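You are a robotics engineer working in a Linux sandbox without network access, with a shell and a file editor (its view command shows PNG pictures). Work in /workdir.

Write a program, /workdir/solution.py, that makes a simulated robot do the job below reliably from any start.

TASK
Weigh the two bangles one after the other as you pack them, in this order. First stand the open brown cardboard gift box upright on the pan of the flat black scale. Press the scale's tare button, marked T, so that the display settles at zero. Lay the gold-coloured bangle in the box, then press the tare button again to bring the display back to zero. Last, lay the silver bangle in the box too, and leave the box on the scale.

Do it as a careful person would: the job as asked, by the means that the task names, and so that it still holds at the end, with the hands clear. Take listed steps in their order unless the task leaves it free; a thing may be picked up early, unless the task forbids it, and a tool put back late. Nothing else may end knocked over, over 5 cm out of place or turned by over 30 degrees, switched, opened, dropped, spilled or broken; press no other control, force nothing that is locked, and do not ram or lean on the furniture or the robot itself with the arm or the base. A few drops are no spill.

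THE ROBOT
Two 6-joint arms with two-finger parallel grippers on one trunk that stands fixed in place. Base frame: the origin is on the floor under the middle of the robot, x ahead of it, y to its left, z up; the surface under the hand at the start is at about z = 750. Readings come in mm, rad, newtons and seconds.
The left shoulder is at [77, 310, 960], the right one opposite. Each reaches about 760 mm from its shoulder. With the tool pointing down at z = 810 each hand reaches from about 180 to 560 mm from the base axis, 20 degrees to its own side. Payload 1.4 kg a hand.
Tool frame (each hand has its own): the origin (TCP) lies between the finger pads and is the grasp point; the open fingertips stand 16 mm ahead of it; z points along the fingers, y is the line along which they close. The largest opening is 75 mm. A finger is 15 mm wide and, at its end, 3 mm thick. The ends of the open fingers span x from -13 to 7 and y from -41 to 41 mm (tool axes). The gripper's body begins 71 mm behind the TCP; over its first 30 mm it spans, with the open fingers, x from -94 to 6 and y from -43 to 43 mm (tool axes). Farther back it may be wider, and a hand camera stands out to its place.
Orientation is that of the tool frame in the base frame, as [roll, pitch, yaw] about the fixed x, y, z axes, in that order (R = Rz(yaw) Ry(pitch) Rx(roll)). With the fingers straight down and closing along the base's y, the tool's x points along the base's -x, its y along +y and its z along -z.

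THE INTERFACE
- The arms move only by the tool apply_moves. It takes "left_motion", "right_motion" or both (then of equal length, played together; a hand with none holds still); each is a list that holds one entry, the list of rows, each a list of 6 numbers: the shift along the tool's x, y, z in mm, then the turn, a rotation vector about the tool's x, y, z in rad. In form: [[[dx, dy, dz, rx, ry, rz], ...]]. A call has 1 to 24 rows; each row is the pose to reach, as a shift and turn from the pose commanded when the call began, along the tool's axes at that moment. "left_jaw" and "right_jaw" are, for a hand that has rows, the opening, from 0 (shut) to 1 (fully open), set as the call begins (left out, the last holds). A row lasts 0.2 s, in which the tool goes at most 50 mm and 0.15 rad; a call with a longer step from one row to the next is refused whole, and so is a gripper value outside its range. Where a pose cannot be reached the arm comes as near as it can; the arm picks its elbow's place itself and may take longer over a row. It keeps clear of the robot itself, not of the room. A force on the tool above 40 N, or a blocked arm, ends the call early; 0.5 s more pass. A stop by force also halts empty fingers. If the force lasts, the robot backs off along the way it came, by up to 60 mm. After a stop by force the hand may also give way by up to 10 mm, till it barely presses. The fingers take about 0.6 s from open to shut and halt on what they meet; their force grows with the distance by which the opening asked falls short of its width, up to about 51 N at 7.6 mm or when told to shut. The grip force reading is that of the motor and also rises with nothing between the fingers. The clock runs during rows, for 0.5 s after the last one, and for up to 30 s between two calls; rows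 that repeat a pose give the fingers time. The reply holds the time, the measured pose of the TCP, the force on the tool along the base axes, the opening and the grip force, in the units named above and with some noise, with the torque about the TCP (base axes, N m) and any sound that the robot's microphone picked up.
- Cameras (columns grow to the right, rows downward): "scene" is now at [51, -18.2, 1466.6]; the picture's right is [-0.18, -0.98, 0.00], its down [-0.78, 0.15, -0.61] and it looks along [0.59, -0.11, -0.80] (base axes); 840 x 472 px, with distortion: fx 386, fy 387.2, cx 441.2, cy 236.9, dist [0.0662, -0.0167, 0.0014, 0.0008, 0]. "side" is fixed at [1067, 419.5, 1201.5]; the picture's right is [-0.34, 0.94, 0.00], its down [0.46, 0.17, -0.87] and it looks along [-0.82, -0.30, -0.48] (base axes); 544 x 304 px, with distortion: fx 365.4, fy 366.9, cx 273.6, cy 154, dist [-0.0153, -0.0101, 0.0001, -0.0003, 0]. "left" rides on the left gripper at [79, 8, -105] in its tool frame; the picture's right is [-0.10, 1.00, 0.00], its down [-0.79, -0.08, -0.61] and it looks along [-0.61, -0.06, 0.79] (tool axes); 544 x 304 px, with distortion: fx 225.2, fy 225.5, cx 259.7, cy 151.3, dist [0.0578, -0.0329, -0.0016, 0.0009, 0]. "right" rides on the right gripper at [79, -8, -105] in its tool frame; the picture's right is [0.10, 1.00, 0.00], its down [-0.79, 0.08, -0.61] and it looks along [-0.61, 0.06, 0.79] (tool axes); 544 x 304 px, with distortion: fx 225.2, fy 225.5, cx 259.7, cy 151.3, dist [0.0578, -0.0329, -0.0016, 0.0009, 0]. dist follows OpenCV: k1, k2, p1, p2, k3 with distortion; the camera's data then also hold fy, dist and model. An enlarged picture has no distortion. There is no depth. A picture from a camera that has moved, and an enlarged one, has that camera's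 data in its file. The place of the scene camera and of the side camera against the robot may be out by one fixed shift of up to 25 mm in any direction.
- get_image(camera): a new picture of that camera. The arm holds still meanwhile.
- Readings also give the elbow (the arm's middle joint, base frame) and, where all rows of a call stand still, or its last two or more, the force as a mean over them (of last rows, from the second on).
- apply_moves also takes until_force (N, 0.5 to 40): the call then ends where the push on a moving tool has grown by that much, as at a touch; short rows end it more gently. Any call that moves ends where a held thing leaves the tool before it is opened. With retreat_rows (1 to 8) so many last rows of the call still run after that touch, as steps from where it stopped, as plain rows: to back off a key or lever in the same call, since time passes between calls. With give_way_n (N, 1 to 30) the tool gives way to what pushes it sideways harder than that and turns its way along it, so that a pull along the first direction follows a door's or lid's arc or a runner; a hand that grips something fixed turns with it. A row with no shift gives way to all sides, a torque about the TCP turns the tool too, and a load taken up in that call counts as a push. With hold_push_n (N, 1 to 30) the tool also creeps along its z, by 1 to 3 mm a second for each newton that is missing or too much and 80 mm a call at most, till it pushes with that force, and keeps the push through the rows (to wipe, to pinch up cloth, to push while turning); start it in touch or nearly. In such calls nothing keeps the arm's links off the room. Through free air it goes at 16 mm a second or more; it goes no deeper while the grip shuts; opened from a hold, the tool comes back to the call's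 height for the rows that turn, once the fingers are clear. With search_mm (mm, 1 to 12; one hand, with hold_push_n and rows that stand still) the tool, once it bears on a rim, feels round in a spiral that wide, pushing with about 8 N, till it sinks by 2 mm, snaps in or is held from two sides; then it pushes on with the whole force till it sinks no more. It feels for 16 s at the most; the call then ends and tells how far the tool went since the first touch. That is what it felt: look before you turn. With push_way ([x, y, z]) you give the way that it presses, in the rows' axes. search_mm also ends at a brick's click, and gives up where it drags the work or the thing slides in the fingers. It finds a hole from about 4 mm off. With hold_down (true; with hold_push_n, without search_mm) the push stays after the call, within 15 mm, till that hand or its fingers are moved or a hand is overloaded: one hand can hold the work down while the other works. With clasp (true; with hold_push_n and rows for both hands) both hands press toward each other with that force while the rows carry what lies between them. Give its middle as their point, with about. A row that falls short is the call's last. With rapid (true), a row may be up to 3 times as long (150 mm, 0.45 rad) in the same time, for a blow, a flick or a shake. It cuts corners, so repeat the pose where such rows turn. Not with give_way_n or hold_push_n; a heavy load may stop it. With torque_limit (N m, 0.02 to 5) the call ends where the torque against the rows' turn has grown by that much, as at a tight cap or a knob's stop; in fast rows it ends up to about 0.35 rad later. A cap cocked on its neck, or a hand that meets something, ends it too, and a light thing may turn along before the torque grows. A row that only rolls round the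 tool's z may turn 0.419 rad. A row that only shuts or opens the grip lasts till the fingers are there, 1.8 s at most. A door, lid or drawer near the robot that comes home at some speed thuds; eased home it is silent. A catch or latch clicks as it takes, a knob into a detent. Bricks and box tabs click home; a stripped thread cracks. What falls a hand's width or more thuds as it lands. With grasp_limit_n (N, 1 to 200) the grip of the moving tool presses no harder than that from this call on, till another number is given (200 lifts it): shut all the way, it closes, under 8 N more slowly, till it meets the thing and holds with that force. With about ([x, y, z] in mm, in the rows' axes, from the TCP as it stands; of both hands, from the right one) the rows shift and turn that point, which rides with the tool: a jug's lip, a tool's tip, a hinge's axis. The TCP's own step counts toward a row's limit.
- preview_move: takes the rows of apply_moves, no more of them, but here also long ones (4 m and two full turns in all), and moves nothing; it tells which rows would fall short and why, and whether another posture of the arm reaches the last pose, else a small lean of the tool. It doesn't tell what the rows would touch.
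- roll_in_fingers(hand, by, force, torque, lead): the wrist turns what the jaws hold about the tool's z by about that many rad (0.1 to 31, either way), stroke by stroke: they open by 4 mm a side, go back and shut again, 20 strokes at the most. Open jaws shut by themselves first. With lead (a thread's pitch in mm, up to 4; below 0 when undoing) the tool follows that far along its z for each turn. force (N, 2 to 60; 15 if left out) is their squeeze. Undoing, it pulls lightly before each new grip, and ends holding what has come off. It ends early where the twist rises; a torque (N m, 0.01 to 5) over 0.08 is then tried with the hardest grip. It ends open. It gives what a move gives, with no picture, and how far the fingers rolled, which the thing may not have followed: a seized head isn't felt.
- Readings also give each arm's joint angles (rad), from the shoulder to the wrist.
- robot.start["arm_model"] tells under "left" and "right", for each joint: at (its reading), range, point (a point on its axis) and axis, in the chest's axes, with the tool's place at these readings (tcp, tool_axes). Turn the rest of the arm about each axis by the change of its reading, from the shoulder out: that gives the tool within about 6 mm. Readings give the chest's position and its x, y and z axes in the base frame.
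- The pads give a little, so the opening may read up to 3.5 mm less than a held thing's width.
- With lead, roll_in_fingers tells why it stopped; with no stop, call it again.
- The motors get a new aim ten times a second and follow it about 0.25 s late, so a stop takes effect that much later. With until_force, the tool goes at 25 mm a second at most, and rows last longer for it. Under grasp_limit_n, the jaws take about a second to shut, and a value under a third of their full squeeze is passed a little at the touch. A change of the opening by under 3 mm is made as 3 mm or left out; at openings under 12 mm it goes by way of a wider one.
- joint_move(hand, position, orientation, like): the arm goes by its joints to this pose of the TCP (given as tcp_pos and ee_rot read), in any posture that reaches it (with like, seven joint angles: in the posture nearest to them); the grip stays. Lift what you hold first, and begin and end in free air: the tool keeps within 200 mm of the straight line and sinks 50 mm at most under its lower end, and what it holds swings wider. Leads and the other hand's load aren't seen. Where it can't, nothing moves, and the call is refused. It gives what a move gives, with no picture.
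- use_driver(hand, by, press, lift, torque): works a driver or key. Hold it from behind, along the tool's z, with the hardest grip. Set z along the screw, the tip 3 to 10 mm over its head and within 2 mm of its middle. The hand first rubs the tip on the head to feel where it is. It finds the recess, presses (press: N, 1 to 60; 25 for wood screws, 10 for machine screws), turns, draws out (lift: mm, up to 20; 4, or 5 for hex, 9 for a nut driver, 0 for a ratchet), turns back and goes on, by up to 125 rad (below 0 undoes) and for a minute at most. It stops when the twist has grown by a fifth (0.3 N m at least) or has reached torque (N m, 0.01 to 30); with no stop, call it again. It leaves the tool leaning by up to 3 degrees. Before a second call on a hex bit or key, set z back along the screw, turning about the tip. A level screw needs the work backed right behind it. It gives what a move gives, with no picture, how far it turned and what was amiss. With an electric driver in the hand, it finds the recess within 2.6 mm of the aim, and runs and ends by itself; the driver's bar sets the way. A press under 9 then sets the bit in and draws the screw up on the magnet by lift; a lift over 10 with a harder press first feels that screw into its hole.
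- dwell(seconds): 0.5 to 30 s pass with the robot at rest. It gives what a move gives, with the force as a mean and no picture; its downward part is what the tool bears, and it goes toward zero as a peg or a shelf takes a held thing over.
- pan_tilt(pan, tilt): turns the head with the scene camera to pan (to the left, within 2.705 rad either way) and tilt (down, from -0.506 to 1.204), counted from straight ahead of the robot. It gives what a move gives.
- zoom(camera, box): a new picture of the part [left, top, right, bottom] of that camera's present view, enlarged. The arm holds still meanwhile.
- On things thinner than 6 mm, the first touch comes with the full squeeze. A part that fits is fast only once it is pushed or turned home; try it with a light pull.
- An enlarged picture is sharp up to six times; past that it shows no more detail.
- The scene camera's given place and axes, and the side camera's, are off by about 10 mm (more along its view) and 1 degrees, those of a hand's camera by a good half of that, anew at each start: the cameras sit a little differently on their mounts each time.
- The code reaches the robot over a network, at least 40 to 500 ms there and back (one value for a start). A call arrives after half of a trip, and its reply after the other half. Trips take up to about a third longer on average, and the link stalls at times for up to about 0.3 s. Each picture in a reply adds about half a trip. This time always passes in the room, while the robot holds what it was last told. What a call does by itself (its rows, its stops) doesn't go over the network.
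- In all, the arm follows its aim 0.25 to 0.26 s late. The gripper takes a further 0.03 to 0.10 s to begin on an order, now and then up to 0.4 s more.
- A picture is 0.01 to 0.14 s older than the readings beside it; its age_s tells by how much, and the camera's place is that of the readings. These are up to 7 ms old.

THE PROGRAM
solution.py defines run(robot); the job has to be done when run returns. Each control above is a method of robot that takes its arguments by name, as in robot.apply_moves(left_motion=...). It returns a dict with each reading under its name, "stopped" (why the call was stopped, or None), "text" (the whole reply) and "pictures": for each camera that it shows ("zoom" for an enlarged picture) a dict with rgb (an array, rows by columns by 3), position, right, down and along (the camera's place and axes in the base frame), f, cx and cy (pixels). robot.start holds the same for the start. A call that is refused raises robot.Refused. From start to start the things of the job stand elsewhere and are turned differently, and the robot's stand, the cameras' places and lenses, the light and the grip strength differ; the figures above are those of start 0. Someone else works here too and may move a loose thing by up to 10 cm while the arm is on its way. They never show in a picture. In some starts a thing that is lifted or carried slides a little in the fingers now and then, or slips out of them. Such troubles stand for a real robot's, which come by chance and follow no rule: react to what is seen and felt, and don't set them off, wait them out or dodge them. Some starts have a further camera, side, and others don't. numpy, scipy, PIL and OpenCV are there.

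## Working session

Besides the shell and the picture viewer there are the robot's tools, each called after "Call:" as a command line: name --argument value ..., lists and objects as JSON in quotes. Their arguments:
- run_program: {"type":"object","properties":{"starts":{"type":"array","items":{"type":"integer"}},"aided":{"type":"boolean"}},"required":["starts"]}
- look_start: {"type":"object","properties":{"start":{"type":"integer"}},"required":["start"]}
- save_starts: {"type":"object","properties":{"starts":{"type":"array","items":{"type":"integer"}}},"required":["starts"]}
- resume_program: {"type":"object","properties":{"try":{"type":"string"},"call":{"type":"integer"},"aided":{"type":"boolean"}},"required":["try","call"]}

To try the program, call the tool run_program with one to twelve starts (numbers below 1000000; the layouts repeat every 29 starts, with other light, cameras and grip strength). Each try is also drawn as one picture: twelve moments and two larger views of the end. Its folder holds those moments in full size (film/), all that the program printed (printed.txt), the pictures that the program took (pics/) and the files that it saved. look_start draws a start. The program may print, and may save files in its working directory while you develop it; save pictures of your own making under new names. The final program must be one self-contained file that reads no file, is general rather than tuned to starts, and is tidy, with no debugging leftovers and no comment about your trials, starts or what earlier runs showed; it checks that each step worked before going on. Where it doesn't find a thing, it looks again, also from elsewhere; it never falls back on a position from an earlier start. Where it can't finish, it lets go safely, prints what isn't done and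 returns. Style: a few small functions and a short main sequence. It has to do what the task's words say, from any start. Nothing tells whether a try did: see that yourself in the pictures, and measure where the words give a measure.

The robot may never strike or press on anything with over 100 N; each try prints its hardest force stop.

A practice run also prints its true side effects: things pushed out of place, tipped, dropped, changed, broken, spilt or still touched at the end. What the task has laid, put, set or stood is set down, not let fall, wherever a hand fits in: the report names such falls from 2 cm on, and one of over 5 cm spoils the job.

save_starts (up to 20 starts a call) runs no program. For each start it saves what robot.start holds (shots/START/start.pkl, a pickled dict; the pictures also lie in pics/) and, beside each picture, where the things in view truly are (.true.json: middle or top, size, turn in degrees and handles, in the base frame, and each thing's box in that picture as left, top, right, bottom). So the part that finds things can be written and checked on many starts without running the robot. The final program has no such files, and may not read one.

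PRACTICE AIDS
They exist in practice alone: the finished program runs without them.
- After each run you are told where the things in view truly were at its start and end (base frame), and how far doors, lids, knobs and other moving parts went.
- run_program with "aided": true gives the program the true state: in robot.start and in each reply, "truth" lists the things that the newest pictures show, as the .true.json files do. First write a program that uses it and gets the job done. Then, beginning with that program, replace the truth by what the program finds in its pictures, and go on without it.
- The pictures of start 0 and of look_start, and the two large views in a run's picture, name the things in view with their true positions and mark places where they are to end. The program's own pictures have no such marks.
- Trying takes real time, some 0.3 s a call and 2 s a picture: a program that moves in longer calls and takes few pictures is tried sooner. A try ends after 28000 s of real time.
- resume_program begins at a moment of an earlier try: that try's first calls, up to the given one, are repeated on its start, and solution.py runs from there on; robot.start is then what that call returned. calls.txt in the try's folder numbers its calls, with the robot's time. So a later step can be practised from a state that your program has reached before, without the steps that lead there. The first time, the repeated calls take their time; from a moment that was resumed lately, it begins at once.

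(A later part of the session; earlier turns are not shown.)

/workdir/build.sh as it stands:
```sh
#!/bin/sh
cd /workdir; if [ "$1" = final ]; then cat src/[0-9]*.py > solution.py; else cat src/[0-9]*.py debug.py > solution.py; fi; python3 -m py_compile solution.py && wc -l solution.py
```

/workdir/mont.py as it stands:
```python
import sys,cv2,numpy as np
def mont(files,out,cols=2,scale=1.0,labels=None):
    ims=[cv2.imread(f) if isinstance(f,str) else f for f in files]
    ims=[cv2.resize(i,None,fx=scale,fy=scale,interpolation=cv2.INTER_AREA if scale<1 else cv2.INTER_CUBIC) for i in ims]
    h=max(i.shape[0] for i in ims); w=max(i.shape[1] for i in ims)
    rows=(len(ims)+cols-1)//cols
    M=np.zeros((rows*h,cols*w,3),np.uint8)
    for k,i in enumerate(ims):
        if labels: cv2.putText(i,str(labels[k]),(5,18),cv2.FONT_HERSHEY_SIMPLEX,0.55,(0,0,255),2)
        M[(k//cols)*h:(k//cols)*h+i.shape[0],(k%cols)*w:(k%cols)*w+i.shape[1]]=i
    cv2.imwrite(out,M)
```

View /workdir/v/s205.png

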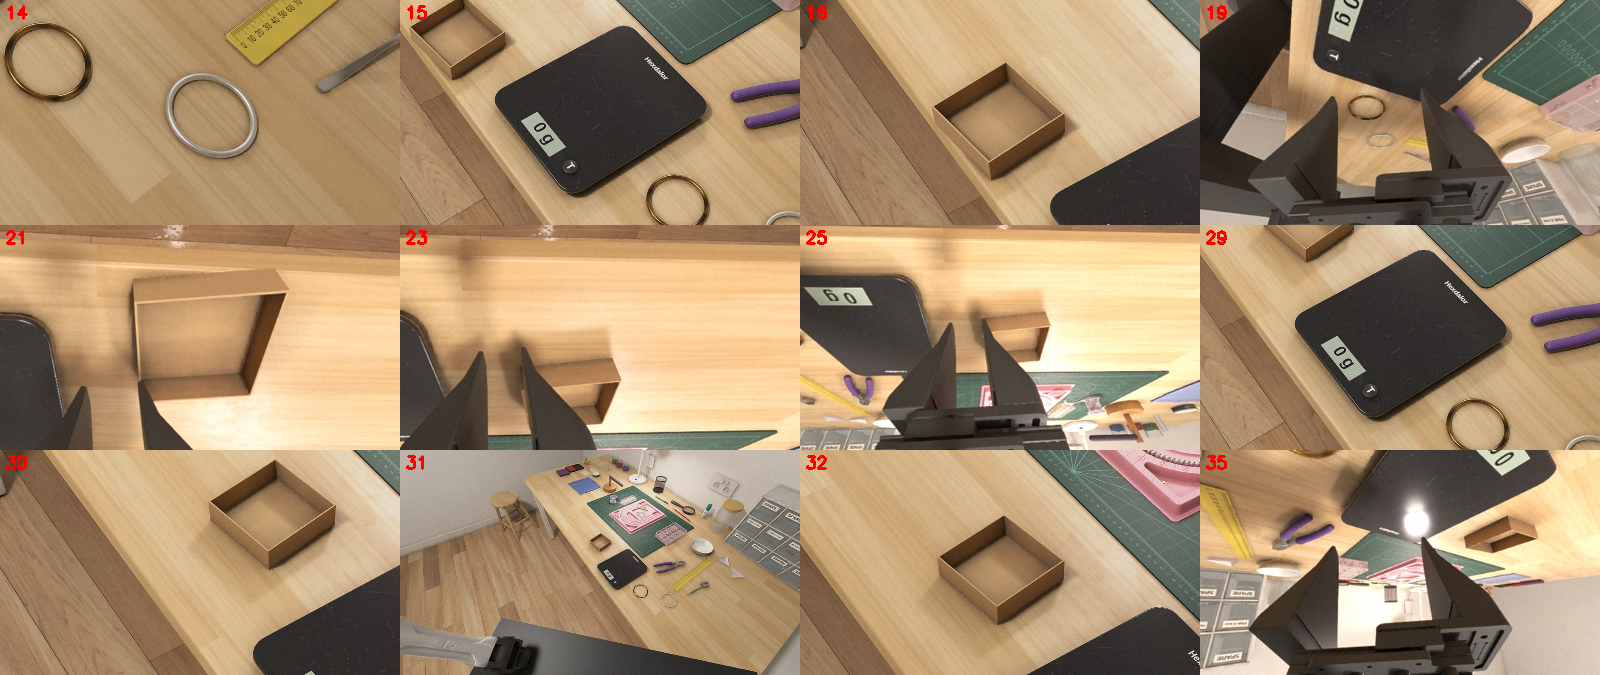

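Call:
run_program --starts '[204,206,208,210,212,214,224,226,227,228,229,231]'

```text
start 204: the program ran to its end; ended at 295 s after 151 calls; force stops 0; side effects: none; picture: runs/017_start204/film.png
truly, at the start (base frame, mm): gift box middle [722.0, 319.0, 764.0], turned 10.0 degrees; kitchen scale pan top [515.0, 51.0, 768.0], turned -135.0 degrees; kitchen scale tare button middle [402.0, 86.0, 769.0], slid to -0.0 (shut 0.0, open 2.0); brass bangle middle [243.0, -64.0, 752.0], turned -52.0 degrees; gift box top [722.0, 319.0, 751.0], turned 10.0 degrees; silver bangle middle [401.0, -121.0, 752.0], turned -136.0 degrees; kitchen scale middle [502.0, 64.0, 759.0], turned -135.0 degrees; pliers middle [559.0, -188.0, 758.0], turned -65.0 degrees; teaspoon middle [453.0, -311.0, 757.0], turned -50.0 degrees; ruler middle [545.0, -304.0, 751.0], turned -43.0 degrees
truly, at the end (base frame, mm): gift box middle [509.0, 53.0, 782.0], turned -74.0 degrees; kitchen scale pan top [515.0, 51.0, 768.0], turned -135.0 degrees; kitchen scale tare button middle [402.0, 86.0, 769.0], slid to -0.0 (shut 0.0, open 2.0); brass bangle middle [511.0, 49.0, 772.0], turned 31.0 degrees; gift box top [509.0, 53.0, 769.0], turned -74.0 degrees; silver bangle middle [514.0, 49.0, 777.0], turned -110.0 degrees
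truly, parts that move: kitchen scale tare button slides from 0 (shut) to 2 (open) mm: -0 at the start, -0 to 1.3 on the way, -0 at the end; bead organiser lid turns from 0 (shut) to 110 (open) degrees: -0 at the start, -0 to -0 on the way, -0 at the end; 4 mm silver ring lid turns from 0 (shut) to 105 (open) degrees: -0 at the start, -0 to -0 on the way, -0 at the end
Done: both bangles are weighed and lie in the box on the scale.

start 206: the program ran to its end; ended at 248 s after 150 calls; force stops 0; side effects: none; picture: runs/017_start206/film.png
truly, at the start (base frame, mm): gift box middle [696.0, 113.0, 764.0], turned -175.0 degrees; kitchen scale pan top [550.0, -55.0, 768.0], turned -135.0 degrees; kitchen scale tare button middle [438.0, -21.0, 769.0], slid to -0.0 (shut 0.0, open 2.0); brass bangle middle [337.0, -274.0, 752.0], turned 79.0 degrees; gift box top [696.0, 113.0, 751.0], turned -175.0 degrees; silver bangle middle [438.0, -212.0, 752.0], turned 122.0 degrees; kitchen scale middle [537.0, -42.0, 759.0], turned -135.0 degrees; pliers middle [595.0, -294.0, 758.0], turned -65.0 degrees; teaspoon middle [488.0, -417.0, 757.0], turned -50.0 degrees; ruler middle [580.0, -410.0, 751.0], turned -43.0 degrees
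truly, at the end (base frame, mm): gift box middle [547.0, -61.0, 782.0], turned 177.0 degrees; kitchen scale pan top [550.0, -55.0, 768.0], turned -135.0 degrees; kitchen scale tare button middle [438.0, -21.0, 769.0], slid to -0.0 (shut 0.0, open 2.0); brass bangle middle [550.0, -60.0, 772.0], turned 74.0 degrees; gift box top [547.0, -61.0, 769.0], turned 177.0 degrees; silver bangle middle [550.0, -60.0, 777.0], turned 122.0 degrees
truly, parts that move: kitchen scale tare button slides from 0 (shut) to 2 (open) mm: -0 at the start, -0 to 0.9 on the way, -0 at the end; bead organiser lid turns from 0 (shut) to 110 (open) degrees: -0 at the start, -0 to -0 on the way, -0 at the end
Done: both bangles are weighed and lie in the box on the scale.

start 208: the program ran to its end; ended at 278 s after 153 calls; force stops 0; side effects: none; picture: runs/017_start208/film.png
truly, at the start (base frame, mm): gift box middle [612.0, 165.0, 764.0], turned -43.0 degrees; kitchen scale pan top [585.0, -20.0, 768.0], turned -135.0 degrees; kitchen scale tare button middle [473.0, 15.0, 769.0], slid to -0.0 (shut 0.0, open 2.0); brass bangle middle [360.0, -234.0, 752.0], turned 126.0 degrees; gift box top [612.0, 165.0, 751.0], turned -43.0 degrees; silver bangle middle [453.0, -117.0, 752.0], turned 17.0 degrees; kitchen scale middle [573.0, -7.0, 759.0], turned -135.0 degrees; teaspoon middle [523.0, -382.0, 757.0], turned -50.0 degrees; pliers middle [630.0, -259.0, 758.0], turned -65.0 degrees
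truly, at the end (base frame, mm): gift box middle [581.0, -25.0, 782.0], turned -15.0 degrees; kitchen scale pan top [585.0, -20.0, 768.0], turned -135.0 degrees; kitchen scale tare button middle [473.0, 15.0, 769.0], slid to -0.0 (shut 0.0, open 2.0); brass bangle middle [589.0, -21.0, 772.0], turned 144.0 degrees; gift box top [581.0, -25.0, 769.0], turned -15.0 degrees; silver bangle middle [584.0, -25.0, 777.0], turned 27.0 degrees
truly, parts that move: kitchen scale tare button slides from 0 (shut) to 2 (open) mm: -0 at the start, -0 to 1.5 on the way, -0 at the end; bead organiser lid turns from 0 (shut) to 110 (open) degrees: -0 at the start, -0 to -0 on the way, -0 at the end; middle third bead cabinet drawer slides from 0 (shut) to 125 (open) mm: 0 at the start, 0 to 0 on the way, 0 at the end; bottom right bead cabinet drawer slides from 0 (shut) to 125 (open) mm: 0 at the start, 0 to 0 on the way, 0 at the end; middle second bead cabinet drawer slides from 0 (shut) to 125 (open) mm: 0 at the start, 0 to 0 on the way, 0 at the end; top second bead cabinet drawer slides from 0 (shut) to 125 (open) mm: 0 at the start, 0 to 0 on the way, 0 at the end; bottom third bead cabinet drawer slides from 0 (shut) to 125 (open) mm: 0 at the start, 0 to 0 on the way, 0 at the end
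Done: both bangles are weighed and lie in the box on the scale.

start 210: the program ran to its end; ended at 315 s after 161 calls; force stops 0; side effects: none; picture: runs/017_start210/film.png
truly, at the start (base frame, mm): gift box middle [649.0, 51.0, 764.0], turned -34.0 degrees; kitchen scale pan top [479.0, -55.0, 768.0], turned -135.0 degrees; kitchen scale tare button middle [367.0, -21.0, 769.0], slid to -0.0 (shut 0.0, open 2.0); brass bangle middle [240.0, -233.0, 752.0], turned -72.0 degrees; gift box top [649.0, 51.0, 751.0], turned -34.0 degrees; silver bangle middle [349.0, -122.0, 752.0], turned -46.0 degrees; kitchen scale middle [467.0, -42.0, 759.0], turned -135.0 degrees; pliers middle [524.0, -294.0, 758.0], turned -65.0 degrees; teaspoon middle [417.0, -417.0, 757.0], turned -50.0 degrees; ruler middle [509.0, -410.0, 751.0], turned -43.0 degrees
truly, at the end (base frame, mm): gift box middle [483.0, -62.0, 782.0], turned -35.0 degrees; kitchen scale pan top [479.0, -55.0, 768.0], turned -135.0 degrees; kitchen scale tare button middle [367.0, -21.0, 769.0], slid to -0.0 (shut 0.0, open 2.0); brass bangle middle [477.0, -58.0, 772.0], turned -60.0 degrees; gift box top [483.0, -62.0, 769.0], turned -35.0 degrees; silver bangle middle [488.0, -61.0, 777.0], turned -55.0 degrees
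truly, parts that move: kitchen scale tare button slides from 0 (shut) to 2 (open) mm: -0 at the start, -0 to 1.7 on the way, -0 at the end; bead organiser lid turns from 0 (shut) to 110 (open) degrees: -0 at the start, -0 to -0 on the way, -0 at the end; 4 mm gold ring lid turns from 0 (shut) to 105 (open) degrees: -0 at the start, -0 to -0 on the way, -0 at the end; top right bead cabinet drawer slides from 0 (shut) to 125 (open) mm: 0 at the start, 0 to 0 on the way, 0 at the end; middle right bead cabinet drawer slides from 0 (shut) to 125 (open) mm: 0 at the start, 0 to 0 on the way, 0 at the end; top third bead cabinet drawer slides from 0 (shut) to 125 (open) mm: 0 at the start, 0 to 0 on the way, 0 at the end; middle third bead cabinet drawer slides from 0 (shut) to 125 (open) mm: 0 at the start, 0 to 0 on the way, 0 at the end; bottom right bead cabinet drawer slides from 0 (shut) to 125 (open) mm: 0 at the start, 0 to 0 on the way, 0 at the end
Done: both bangles are weighed and lie in the box on the scale.

start 212: the program ran to its end; ended at 233 s after 148 calls; force stops 0; side effects: none; picture: runs/017_start212/film.png
truly, at the start (base frame, mm): gift box middle [699.0, 139.0, 764.0], turned 166.0 degrees; kitchen scale pan top [550.0, -55.0, 768.0], turned -135.0 degrees; kitchen scale tare button middle [438.0, -21.0, 769.0], slid to -0.0 (shut 0.0, open 2.0); brass bangle middle [361.0, -195.0, 752.0], turned 135.0 degrees; gift box top [699.0, 139.0, 751.0], turned 166.0 degrees; silver bangle middle [454.0, -231.0, 752.0], turned 44.0 degrees; kitchen scale middle [537.0, -42.0, 759.0], turned -135.0 degrees; pliers middle [595.0, -294.0, 758.0], turned -65.0 degrees; teaspoon middle [488.0, -417.0, 757.0], turned -50.0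 degrees; ruler middle [580.0, -410.0, 751.0], turned -43.0 degrees
truly, at the end (base frame, mm): gift box middle [545.0, -60.0, 782.0], turned 74.0 degrees; kitchen scale pan top [550.0, -55.0, 768.0], turned -135.0 degrees; kitchen scale tare button middle [438.0, -21.0, 769.0], slid to -0.0 (shut 0.0, open 2.0); brass bangle middle [550.0, -56.0, 772.0], turned 130.0 degrees; gift box top [545.0, -60.0, 769.0], turned 74.0 degrees; silver bangle middle [547.0, -55.0, 777.0], turned 49.0 degrees
truly, parts that move: kitchen scale tare button slides from 0 (shut) to 2 (open) mm: -0 at the start, -0 to 0.8 on the way, -0 at the end; bead organiser lid turns from 0 (shut) to 110 (open) degrees: -0 at the start, -0 to -0 on the way, -0 at the end
Done: both bangles are weighed and lie in the box on the scale.

start 214: the program ran to its end; ended at 258 s after 153 calls; force stops 0; side effects: none; picture: runs/017_start214/film.png
truly, at the start (base frame, mm): gift box middle [561.0, 141.0, 764.0], turned -19.0 degrees; kitchen scale pan top [479.0, -55.0, 768.0], turned -135.0 degrees; kitchen scale tare button middle [367.0, -21.0, 769.0], slid to -0.0 (shut 0.0, open 2.0); brass bangle middle [257.0, -180.0, 752.0], turned 65.0 degrees; gift box top [561.0, 141.0, 751.0], turned -19.0 degrees; silver bangle middle [301.0, -318.0, 752.0], turned -50.0 degrees; pliers middle [524.0, -294.0, 758.0], turned -65.0 degrees; teaspoon middle [417.0, -417.0, 757.0], turned -50.0 degrees; ruler middle [509.0, -410.0, 751.0], turned -43.0 degrees; kitchen scale middle [467.0, -42.0, 759.0], turned -135.0 degrees; sorting dish middle [693.0, -467.0, 766.0], turned -135.0 degrees; bead organiser lid middle [773.0, -302.0, 777.0], turned to -0.0 degrees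 (shut 0.0, open 110.0); bead organiser box middle [773.0, -303.0, 764.0], turned -134.0 degrees; empty bead tray middle [551.0, -616.0, 755.0], turned -73.0 degrees; empty bead tray middle [630.0, -586.0, 755.0], turned -125.0 degrees
truly, at the end (base frame, mm): gift box middle [478.0, -52.0, 782.0], turned -31.0 degrees; kitchen scale pan top [479.0, -55.0, 768.0], turned -135.0 degrees; kitchen scale tare button middle [367.0, -21.0, 769.0], slid to -0.0 (shut 0.0, open 2.0); brass bangle middle [477.0, -51.0, 772.0], turned 84.0 degrees; gift box top [478.0, -52.0, 769.0], turned -31.0 degrees; silver bangle middle [480.0, -51.0, 777.0], turned -20.0 degrees
truly, parts that move: kitchen scale tare button slides from 0 (shut) to 2 (open) mm: -0 at the start, -0 to 1.3 on the way, -0 at the end; bead organiser lid turns from 0 (shut) to 110 (open) degrees: -0 at the start, -0 to -0 on the way, -0 at the end; top right bead cabinet drawer slides from 0 (shut) to 125 (open) mm: 0 at the start, 0 to 0 on the way, 0 at the end; middle right bead cabinet drawer slides from 0 (shut) to 125 (open) mm: 0 at the start, 0 to 0 on the way, 0 at the end; top third bead cabinet drawer slides from 0 (shut) to 125 (open) mm: 0 at the start, 0 to 0 on the way, 0 at the end; top second bead cabinet drawer slides from 0 (shut) to 125 (open) mm: 0 at the start, 0 to 0 on the way, 0 at the end; middle second bead cabinet drawer slides from 0 (shut) to 125 (open) mm: 0 at the start, 0 to 0 on the way, 0 at the end
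Done: both bangles are weighed and lie in the box on the scale.

start 224: the program ran to its end; ended at 258 s after 153 calls; force stops 0; side effects: none; picture: runs/017_start224/film.png
truly, at the start (base frame, mm): gift box middle [689.0, 228.0, 764.0], turned 148.0 degrees; kitchen scale pan top [515.0, -20.0, 768.0], turned -135.0 degrees; kitchen scale tare button middle [402.0, 15.0, 769.0], slid to -0.0 (shut 0.0, open 2.0); brass bangle middle [257.0, -120.0, 752.0], turned 34.0 degrees; gift box top [689.0, 228.0, 751.0], turned 148.0 degrees; silver bangle middle [393.0, -202.0, 752.0], turned 100.0 degrees; pliers middle [559.0, -259.0, 758.0], turned -65.0 degrees; kitchen scale middle [502.0, -7.0, 759.0], turned -135.0 degrees; teaspoon middle [453.0, -382.0, 757.0], turned -50.0 degrees; ruler middle [544.0, -375.0, 751.0], turned -43.0 degrees
truly, at the end (base frame, mm): gift box middle [510.0, -26.0, 782.0], turned 168.0 degrees; kitchen scale pan top [515.0, -20.0, 768.0], turned -135.0 degrees; kitchen scale tare button middle [402.0, 15.0, 769.0], slid to -0.0 (shut 0.0, open 2.0); brass bangle middle [515.0, -29.0, 772.0], turned 149.0 degrees; gift box top [510.0, -26.0, 769.0], turned 168.0 degrees; silver bangle middle [514.0, -22.0, 777.0], turned 106.0 degrees
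truly, parts that move: kitchen scale tare button slides from 0 (shut) to 2 (open) mm: -0 at the start, -0 to 1.9 on the way, -0 at the end; bead organiser lid turns from 0 (shut) to 110 (open) degrees: -0 at the start, -0 to -0 on the way, -0 at the end; 4 mm gold ring lid turns from 0 (shut) to 105 (open) degrees: -0 at the start, -0 to -0 on the way, -0 at the end; 4 mm silver ring lid turns from 0 (shut) to 105 (open) degrees: -0 at the start, -0 to -0 on the way, -0 at the end
Done: both bangles are weighed and lie in the box on the scale.

start 226: the program ran to its end; ended at 282 s after 161 calls; force stops 0; side effects: gift box is still touched; brass bangle is still touched; picture: runs/017_start226/film.png
truly, at the start (base frame, mm): gift box middle [776.0, 183.0, 764.0], turned -162.0 degrees; kitchen scale pan top [585.0, -20.0, 768.0], turned -135.0 degrees; kitchen scale tare button middle [473.0, 15.0, 769.0], slid to -0.0 (shut 0.0, open 2.0); brass bangle middle [357.0, -88.0, 752.0], turned -96.0 degrees; gift box top [776.0, 183.0, 751.0], turned -162.0 degrees; silver bangle middle [441.0, -237.0, 752.0], turned -64.0 degrees; kitchen scale middle [573.0, -7.0, 759.0], turned -135.0 degrees; pliers middle [630.0, -259.0, 758.0], turned -65.0 degrees; teaspoon middle [523.0, -382.0, 757.0], turned -50.0 degrees
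truly, at the end (base frame, mm): gift box middle [52.0, -649.0, 990.0], turned 176.0 degrees; kitchen scale pan top [586.0, -20.0, 768.0], turned -135.0 degrees; kitchen scale tare button middle [473.0, 15.0, 769.0], slid to -0.0 (shut 0.0, open 2.0); brass bangle middle [62.0, -645.0, 983.0], turned -89.0 degrees; gift box top [55.0, -650.0, 977.0], turned 176.0 degrees; silver bangle middle [45.0, -650.0, 983.0], turned -60.0 degrees
truly, parts that move: kitchen scale tare button slides from 0 (shut) to 2 (open) mm: -0 at the start, -0 to 2 on the way, -0 at the end; bead organiser lid turns from 0 (shut) to 110 (open) degrees: -0 at the start, -0 to -0 on the way, -0 at the end; top right bead cabinet drawer slides from 0 (shut) to 125 (open) mm: 0 at the start, 0 to 0 on the way, 0 at the end; middle right bead cabinet drawer slides from 0 (shut) to 125 (open) mm: 0 at the start, 0 to 0 on the way, 0 at the end
Setback: the silver bangle isn't seen to lie in the box
Setback: the box is out of reach
Setback: the box is out of reach
Setback: the box is out of reach
Setback: the box is out of reach
Setback: the box is out of reach
Not done: lay the silver bangle in the box; leave the box on the scale

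start 227: the program ran to its end; ended at 253 s after 157 calls; force stops 0; side effects: none; picture: runs/017_start227/film.png
truly, at the start (base frame, mm): gift box middle [718.0, 57.0, 764.0], turned -125.0 degrees; kitchen scale pan top [550.0, -55.0, 768.0], turned -135.0 degrees; kitchen scale tare button middle [438.0, -21.0, 769.0], slid to -0.0 (shut 0.0, open 2.0); brass bangle middle [256.0, -190.0, 752.0], turned -20.0 degrees; gift box top [718.0, 57.0, 751.0], turned -125.0 degrees; silver bangle middle [443.0, -243.0, 752.0], turned 136.0 degrees; pliers middle [595.0, -294.0, 758.0], turned -65.0 degrees; teaspoon middle [488.0, -417.0, 757.0], turned -50.0 degrees; ruler middle [580.0, -410.0, 751.0], turned -43.0 degrees; kitchen scale middle [537.0, -42.0, 759.0], turned -135.0 degrees; 8 mm purple pearl bead middle [781.0, -276.0, 758.0], turned 144.0 degrees; 8 mm purple pearl bead middle [781.0, -285.0, 758.0], turned -88.0 degrees; empty bead tray middle [621.0, -616.0, 755.0], turned -73.0 degrees
truly, at the end (base frame, mm): gift box middle [545.0, -59.0, 782.0], turned 168.0 degrees; kitchen scale pan top [550.0, -55.0, 768.0], turned -135.0 degrees; kitchen scale tare button middle [438.0, -21.0, 769.0], slid to -0.0 (shut 0.0, open 2.0); brass bangle middle [548.0, -57.0, 772.0], turned -148.0 degrees; gift box top [545.0, -59.0, 769.0], turned 168.0 degrees; silver bangle middle [549.0, -55.0, 777.0], turned 137.0 degrees
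truly, parts that move: kitchen scale tare button slides from 0 (shut) to 2 (open) mm: -0 at the start, -0 to 1.5 on the way, -0 at the end; bead organiser lid turns from 0 (shut) to 110 (open) degrees: -0 at the start, -0 to -0 on the way, -0 at the end
Done: both bangles are weighed and lie in the box on the scale.

start 228: the program ran to its end; ended at 233 s after 154 calls; force stops 0; side effects: none; picture: runs/017_start228/film.png
truly, at the start (base frame, mm): gift box middle [752.0, 258.0, 764.0], turned -2.0 degrees; kitchen scale pan top [515.0, 51.0, 768.0], turned -135.0 degrees; kitchen scale tare button middle [402.0, 86.0, 769.0], slid to -0.0 (shut 0.0, open 2.0); brass bangle middle [339.0, 9.0, 752.0], turned 29.0 degrees; gift box top [752.0, 258.0, 751.0], turned -2.0 degrees; silver bangle middle [388.0, -165.0, 752.0], turned -148.0 degrees; kitchen scale middle [502.0, 64.0, 759.0], turned -135.0 degrees; pliers middle [559.0, -188.0, 758.0], turned -65.0 degrees; teaspoon middle [453.0, -311.0, 757.0], turned -50.0 degrees; ruler middle [545.0, -304.0, 751.0], turned -43.0 degrees
truly, at the end (base frame, mm): gift box middle [510.0, 53.0, 782.0], turned 5.0 degrees; kitchen scale pan top [515.0, 51.0, 768.0], turned -135.0 degrees; kitchen scale tare button middle [402.0, 86.0, 769.0], slid to -0.0 (shut 0.0, open 2.0); brass bangle middle [513.0, 53.0, 772.0], turned 54.0 degrees; gift box top [510.0, 53.0, 769.0], turned 5.0 degrees; silver bangle middle [512.0, 52.0, 777.0], turned -126.0 degrees
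truly, parts that move: kitchen scale tare button slides from 0 (shut) to 2 (open) mm: -0 at the start, -0 to 1.1 on the way, -0 at the end; 4 mm gold ring lid turns from 0 (shut) to 105 (open) degrees: -0 at the start, -0 to -0 on the way, -0 at the end; 4 mm silver ring lid turns from 0 (shut) to 105 (open) degrees: -0 at the start, -0 to -0 on the way, -0 at the end; 5 mm gold ring lid turns from 0 (shut) to 105 (open) degrees: -0 at the start, -0 to -0 on the way, -0 at the end; 5 mm silver ring lid turns from 0 (shut) to 105 (open) degrees: -0 at the start, -0 to -0 on the way, -0 at the end; bead organiser lid turns from 0 (shut) to 110 (open) degrees: -0 at the start, -0 to -0 on the way, -0 at the end
Done: both bangles are weighed and lie in the box on the scale.

start 229: the program ran to its end; ended at 291 s after 178 calls; force stops 1, the hardest at 40 N; side effects: none; picture: runs/017_start229/film.png
truly, at the start (base frame, mm): gift box middle [590.0, 194.0, 764.0], turned 76.0 degrees; kitchen scale pan top [479.0, -55.0, 768.0], turned -135.0 degrees; kitchen scale tare button middle [367.0, -21.0, 769.0], slid to -0.0 (shut 0.0, open 2.0); brass bangle middle [279.0, -257.0, 752.0], turned -105.0 degrees; gift box top [590.0, 194.0, 751.0], turned 76.0 degrees; silver bangle middle [392.0, -227.0, 752.0], turned -139.0 degrees; kitchen scale middle [467.0, -42.0, 759.0], turned -135.0 degrees; pliers middle [524.0, -294.0, 758.0], turned -65.0 degrees; teaspoon middle [417.0, -417.0, 757.0], turned -50.0 degrees; ruler middle [509.0, -410.0, 751.0], turned -43.0 degrees
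truly, at the end (base frame, mm): gift box middle [478.0, -57.0, 782.0], turned 62.0 degrees; kitchen scale pan top [479.0, -55.0, 768.0], turned -135.0 degrees; kitchen scale tare button middle [367.0, -21.0, 769.0], slid to -0.0 (shut 0.0, open 2.0); brass bangle middle [477.0, -52.0, 772.0], turned -160.0 degrees; gift box top [478.0, -57.0, 769.0], turned 62.0 degrees; silver bangle middle [479.0, -53.0, 777.0], turned -123.0 degrees
truly, parts that move: kitchen scale tare button slides from 0 (shut) to 2 (open) mm: -0 at the start, -0 to 1.8 on the way, -0 at the end; bead organiser lid turns from 0 (shut) to 110 (open) degrees: -0 at the start, -0 to -0 on the way, -0 at the end; top right bead cabinet drawer slides from 0 (shut) to 125 (open) mm: 0 at the start, 0 to 0 on the way, 0 at the end; middle right bead cabinet drawer slides from 0 (shut) to 125 (open) mm: 0 at the start, 0 to 0 on the way, 0 at the end; top third bead cabinet drawer slides from 0 (shut) to 125 (open) mm: 0 at the start, 0 to 0 on the way, 0 at the end; middle third bead cabinet drawer slides from 0 (shut) to 125 (open) mm: 0 at the start, 0 to 0 on the way, 0 at the end; middle second bead cabinet drawer slides from 0 (shut) to 125 (open) mm: 0 at the start, 0 to 0 on the way, 0 at the end; top second bead cabinet drawer slides from 0 (shut) to 125 (open) mm: 0 at the start, 0 to 0 on the way, 0 at the end
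Setback: the right arm was stopped: stopped in row 6 (right hand): the force on the tool passed its limit at 40 N (the readings are from after the stop); the commanded pose is now the measured one
Done: both bangles are weighed and lie in the box on the scale.

start 231: the program ran to its end; ended at 223 s after 147 calls; force stops 0; side effects: none; picture: runs/017_start231/film.png
truly, at the start (base frame, mm): gift box middle [711.0, 195.0, 764.0], turned -143.0 degrees; kitchen scale pan top [550.0, 16.0, 768.0], turned -135.0 degrees; kitchen scale tare button middle [438.0, 50.0, 769.0], slid to -0.0 (shut 0.0, open 2.0); brass bangle middle [318.0, -84.0, 752.0], turned -35.0 degrees; gift box top [711.0, 195.0, 751.0], turned -143.0 degrees; silver bangle middle [419.0, -182.0, 752.0], turned 50.0 degrees; kitchen scale middle [537.0, 28.0, 759.0], turned -135.0 degrees; pliers middle [595.0, -223.0, 758.0], turned -65.0 degrees; teaspoon middle [488.0, -346.0, 757.0], turned -50.0 degrees; ruler middle [580.0, -339.0, 751.0], turned -43.0 degrees
truly, at the end (base frame, mm): gift box middle [538.0, 18.0, 782.0], turned -167.0 degrees; kitchen scale pan top [550.0, 16.0, 768.0], turned -135.0 degrees; kitchen scale tare button middle [438.0, 50.0, 769.0], slid to -0.0 (shut 0.0, open 2.0); brass bangle middle [544.0, 16.0, 772.0], turned -6.0 degrees; gift box top [538.0, 18.0, 769.0], turned -167.0 degrees; silver bangle middle [543.0, 20.0, 777.0], turned 52.0 degrees
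truly, parts that move: kitchen scale tare button slides from 0 (shut) to 2 (open) mm: -0 at the start, -0 to 1.6 on the way, -0 at the end; top right bead cabinet drawer slides from 0 (shut) to 125 (open) mm: 0 at the start, 0 to 0 on the way, 0 at the end; middle right bead cabinet drawer slides from 0 (shut) to 125 (open) mm: 0 at the start, 0 to 0 on the way, 0 at the end; top third bead cabinet drawer slides from 0 (shut) to 125 (open) mm: 0 at the start, 0 to 0 on the way, 0 at the end; middle third bead cabinet drawer slides from 0 (shut) to 125 (open) mm: 0 at the start, 0 to 0 on the way, 0 at the end; bottom third bead cabinet drawer slides from 0 (shut) to 125 (open) mm: 0 at the start, 0 to 0 on the way, 0 at the end
Done: both bangles are weighed and lie in the box on the scale.
```

```bash
cd /workdir && cp solution.py final_v1.py && cat > zs.py <<'E'
import glob,json,cv2,sys
from mont import mont
run='runs/'+sys.argv[1]; a,b=int(sys.argv[2]),int(sys.argv[3])
calls=[l.split()[3] for l in open(run+'/calls.txt') if l.split() and l.split()[0].isdigit()]
pics=sorted(glob.glob(run+'/pics/*_zoom.png')); z=[i+1 for i,c in enumerate(calls) if c=='zoom']
S=[(i,p) for i,p in zip(z,pics) if a<=i<=b]
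mont([cv2.resize(cv2.imread(p),(544,304)) for i,p in S],'v/s.png',cols=3,labels=[i for i,p in S])
E
python3 zs.py 017_start226 112 150; sed -n 112,150p runs/017_start226/calls.txt | tr '\n' ';'; ls runs/017_start226/pics | tail -60 | grep png | tr '\n' ' '
```

```text
112 196.1 s zoom;113 196.5 s zoom;114 196.9 s zoom;115 197.3 s zoom;116 197.7 s zoom;117 198.9 s zoom;118 205.1 s apply_moves;119 208.4 s apply_moves;120 208.7 s zoom;121 212.6 s apply_moves;122 212.8 s zoom;123 215.1 s apply_moves;124 215.3 s zoom;125 216.6 s apply_moves;126 217.6 s apply_moves;127 218.5 s apply_moves;128 219.5 s apply_moves;129 221.6 s apply_moves;130 223.0 s apply_moves;131 223.2 s zoom;132 227.8 s apply_moves;133 228.0 s zoom;134 228.5 s zoom;135 230.5 s apply_moves;136 231.7 s apply_moves;137 232.7 s apply_moves;138 233.8 s apply_moves;139 235.0 s apply_moves;140 236.7 s apply_moves;141 238.7 s apply_moves;142 239.8 s apply_moves;143 240.1 s zoom;144 242.3 s zoom;145 249.7 s apply_moves;146 253.1 s apply_moves;147 253.3 s zoom;148 253.7 s zoom;149 255.9 s zoom;150 257.7 s zoom;134_zoom.png 139_zoom.png 140_zoom.png 141_zoom.png 142_zoom.png 143_zoom.png 144_zoom.png 148_zoom.png 150_zoom.png 152_zoom.png 160_zoom.png 162_zoom.png 163_zoom.png 173_zoom.png 174_zoom.png 178_zoom.png 179_zoom.png 180_zoom.png 182_zoom.png 183_zoom.png 184_zoom.png 185_zoom.png 186_zoom.png 187_zoom.png 188_zoom.png 190_zoom.png 191_zoom.png 192_zoom.png 193_zoom.png 194_zoom.png 
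```

View /workdir/v/s.png

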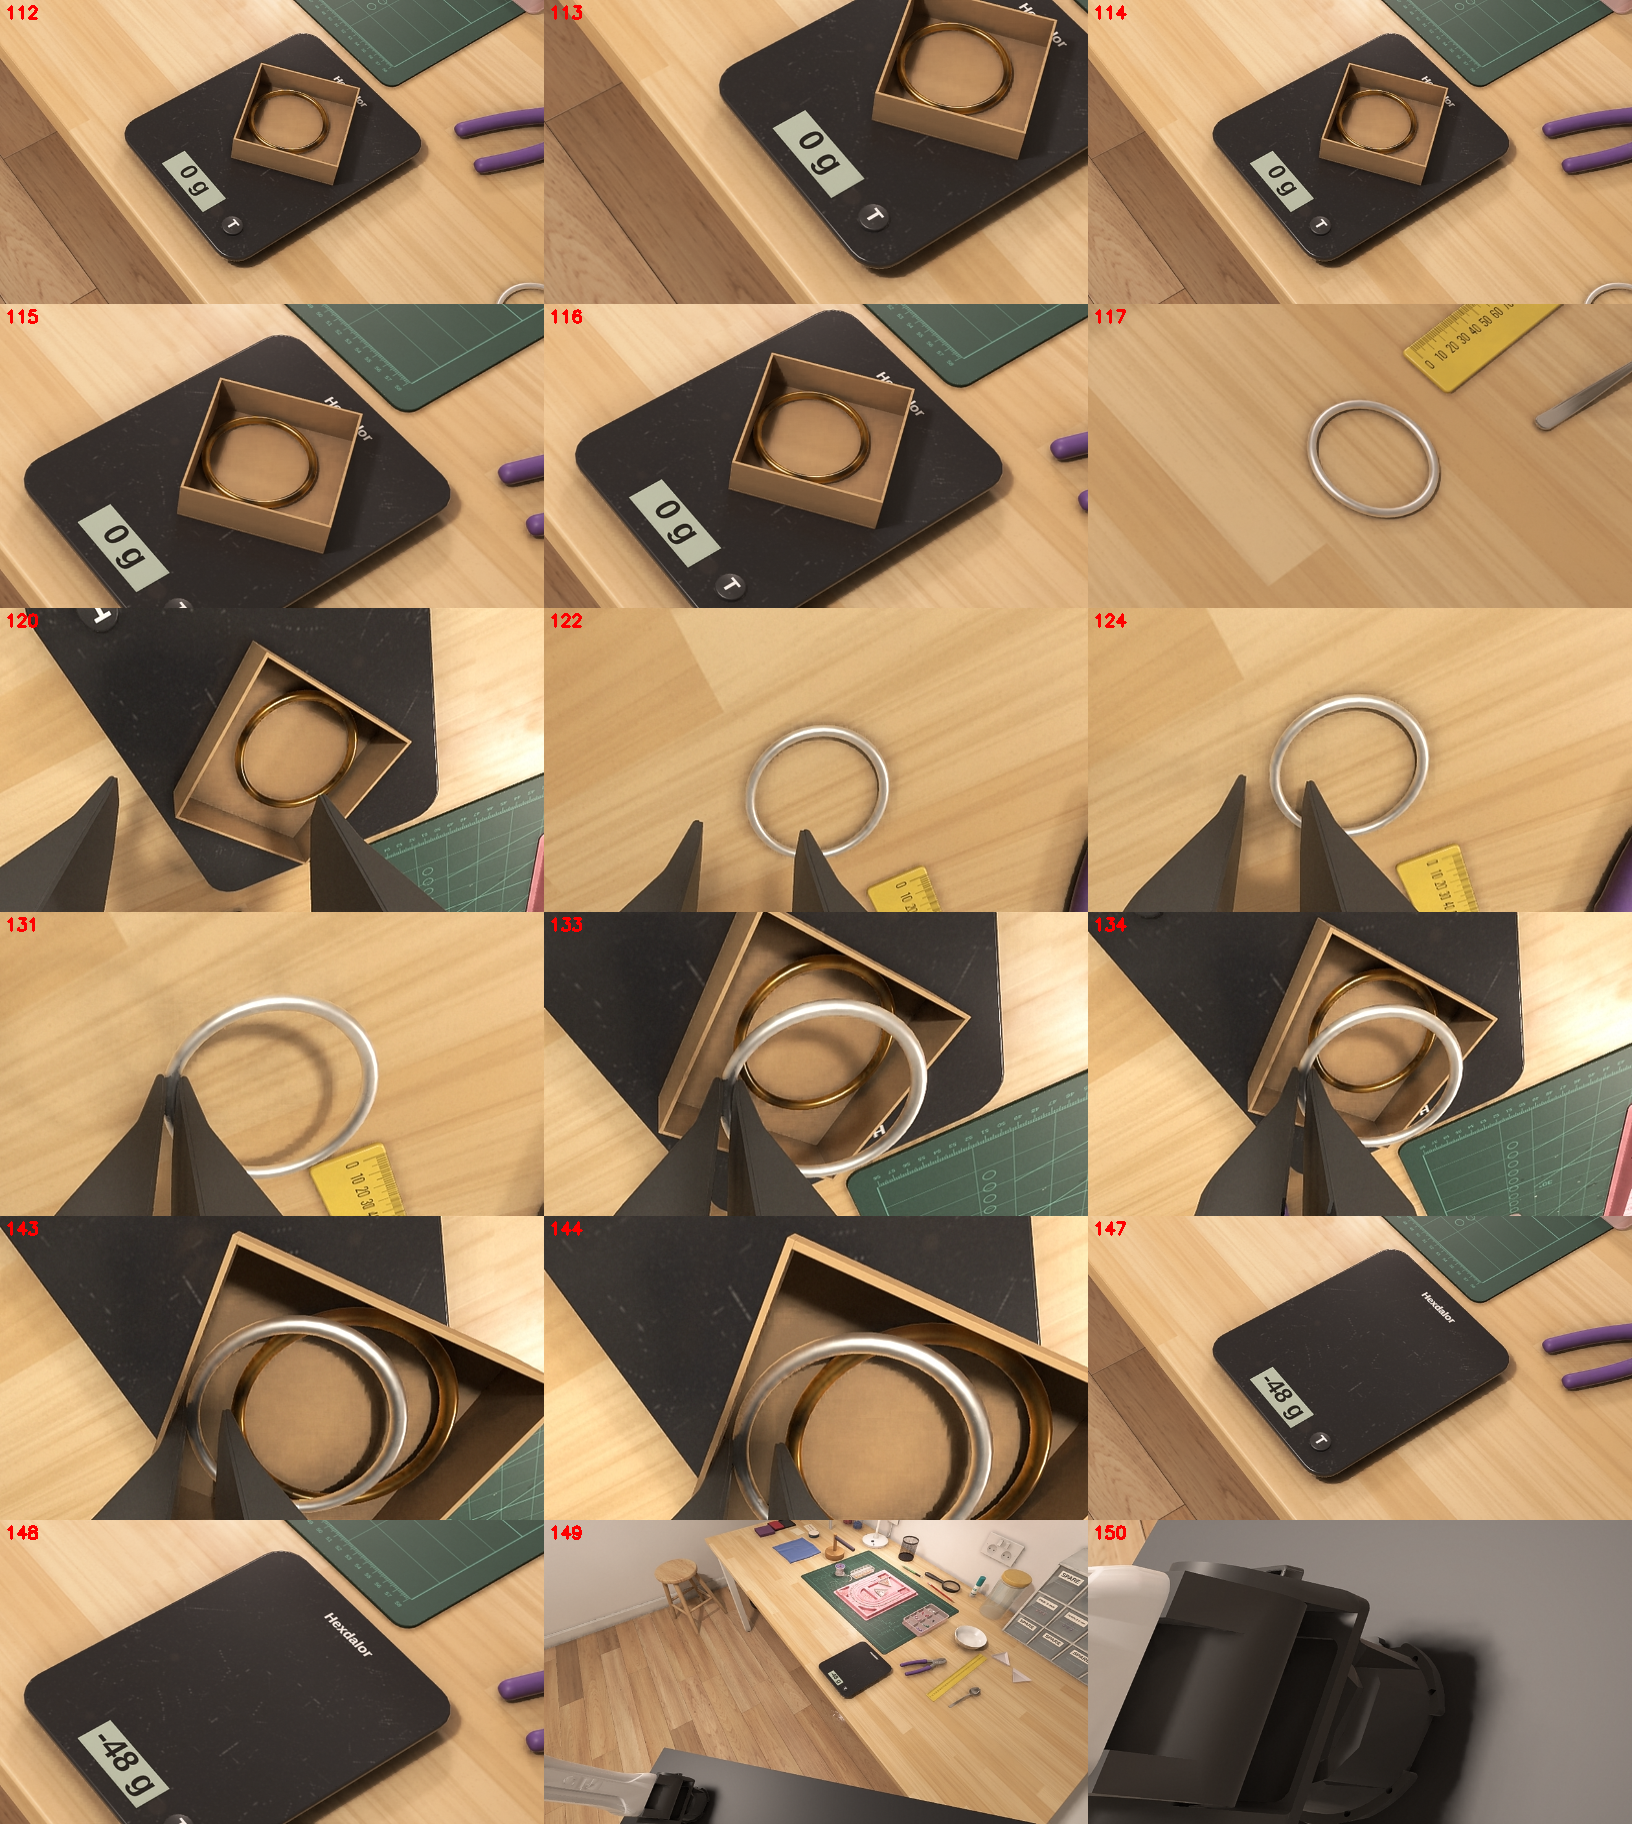

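```bash
cd /workdir && grep -n -v "s apply_moves$\|s zoom$" runs/017_start229/calls.txt | head; cat runs/017_start229/printed.txt | cut -c1-250; sed -n 60,150p runs/017_start229/calls.txt | sed 's/apply_moves/m/;s/ s / /' | tr '\n' ';'
```

```text
6:6 13.3 s pan_tilt
57:57 95.4 s dwell
132:132 220.7 s dwell
Setback: the right arm was stopped: stopped in row 6 (right hand): the force on the tool passed its limit at 40 N (the readings are from after the stop); the commanded pose is now the measured one
Done: both bangles are weighed and lie in the box on the scale.
60 96.7 m;61 102.2 m;62 105.0 m;63 105.0 zoom;64 105.2 zoom;65 105.4 zoom;66 105.5 zoom;67 105.7 zoom;68 106.9 zoom;69 113.0 m;70 118.4 m;71 120.0 m;72 120.1 zoom;73 125.0 m;74 125.0 zoom;75 126.7 m;76 126.8 zoom;77 128.9 m;78 129.0 zoom;79 130.9 m;80 131.7 m;81 132.5 m;82 133.3 m;83 135.6 m;84 137.8 m;85 143.2 m;86 147.7 m;87 147.8 zoom;88 148.0 zoom;89 148.2 zoom;90 149.3 zoom;91 155.4 m;92 158.0 m;93 158.0 zoom;94 163.9 m;95 163.9 zoom;96 166.6 m;97 166.6 zoom;98 168.6 m;99 169.3 m;100 170.2 m;101 171.2 m;102 172.9 m;103 174.2 m;104 174.2 zoom;105 179.8 m;106 179.8 zoom;107 180.1 zoom;108 183.8 m;109 184.6 m;110 185.4 m;111 186.2 m;112 187.2 m;113 188.8 m;114 190.6 m;115 191.8 m;116 191.9 zoom;117 192.5 zoom;118 198.9 m;119 201.3 m;120 201.4 zoom;121 201.6 zoom;122 207.2 m;123 210.0 m;124 210.1 zoom;125 212.1 m;126 212.2 zoom;127 214.6 m;128 215.4 m;129 216.2 m;130 217.0 m;131 218.6 m;132 220.7 dwell;133 220.8 zoom;134 220.9 zoom;135 221.8 m;136 227.2 m;137 230.0 m;138 230.1 zoom;139 230.2 zoom;140 230.3 zoom;141 230.5 zoom;142 230.8 zoom;143 231.8 zoom;144 237.8 m;145 243.2 m;146 244.8 m;147 244.8 zoom;148 248.8 m;149 248.9 zoom;150 250.7 m;
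```

View /workdir/runs/017_start229/film.png

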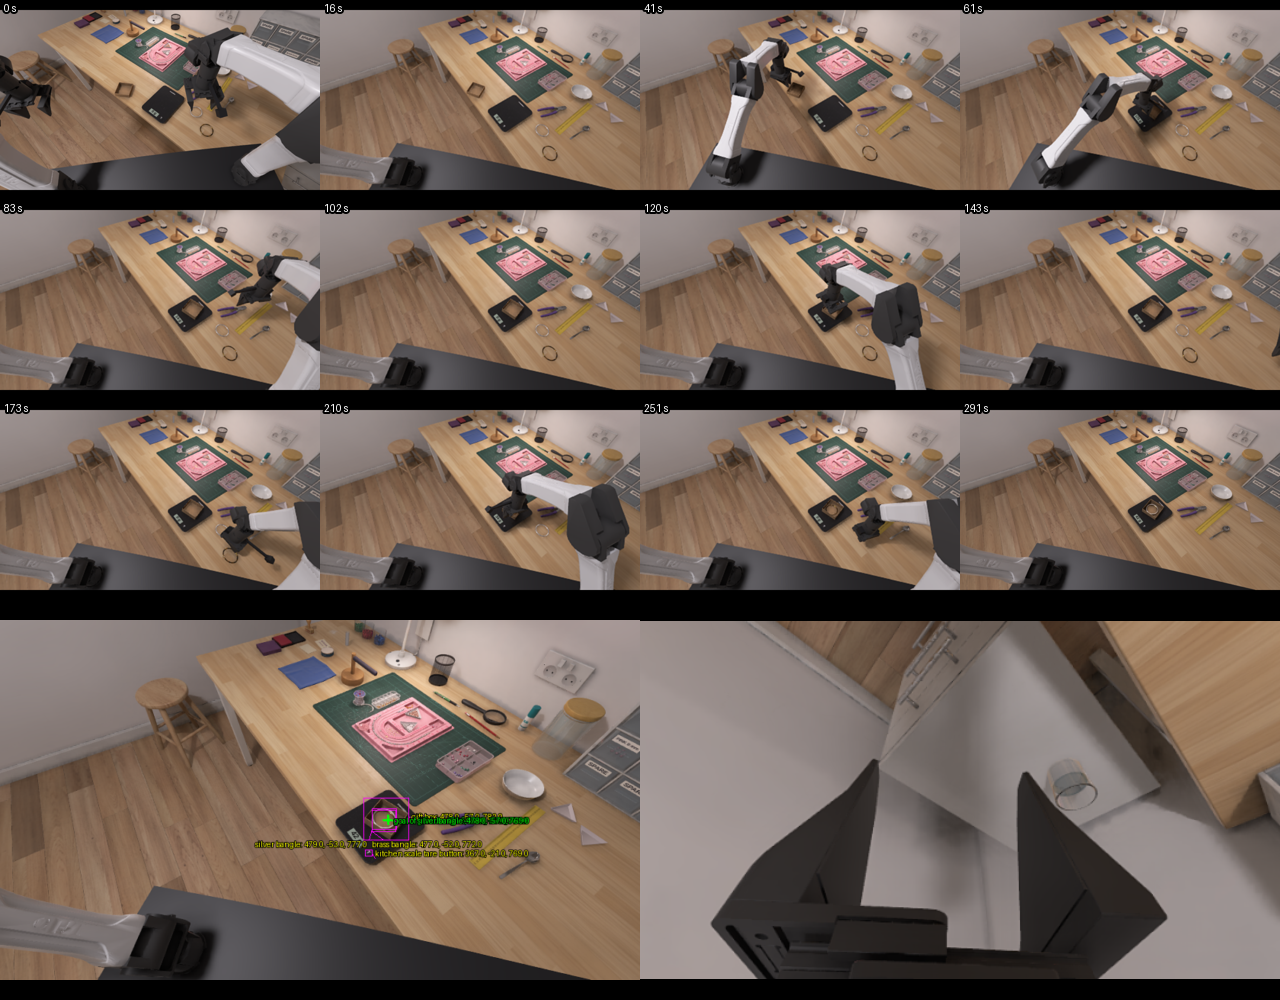

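```bash
cd /workdir && ./build.sh && python3 zs.py 017_start229 72 106
```

```text
1128 solution.py
```

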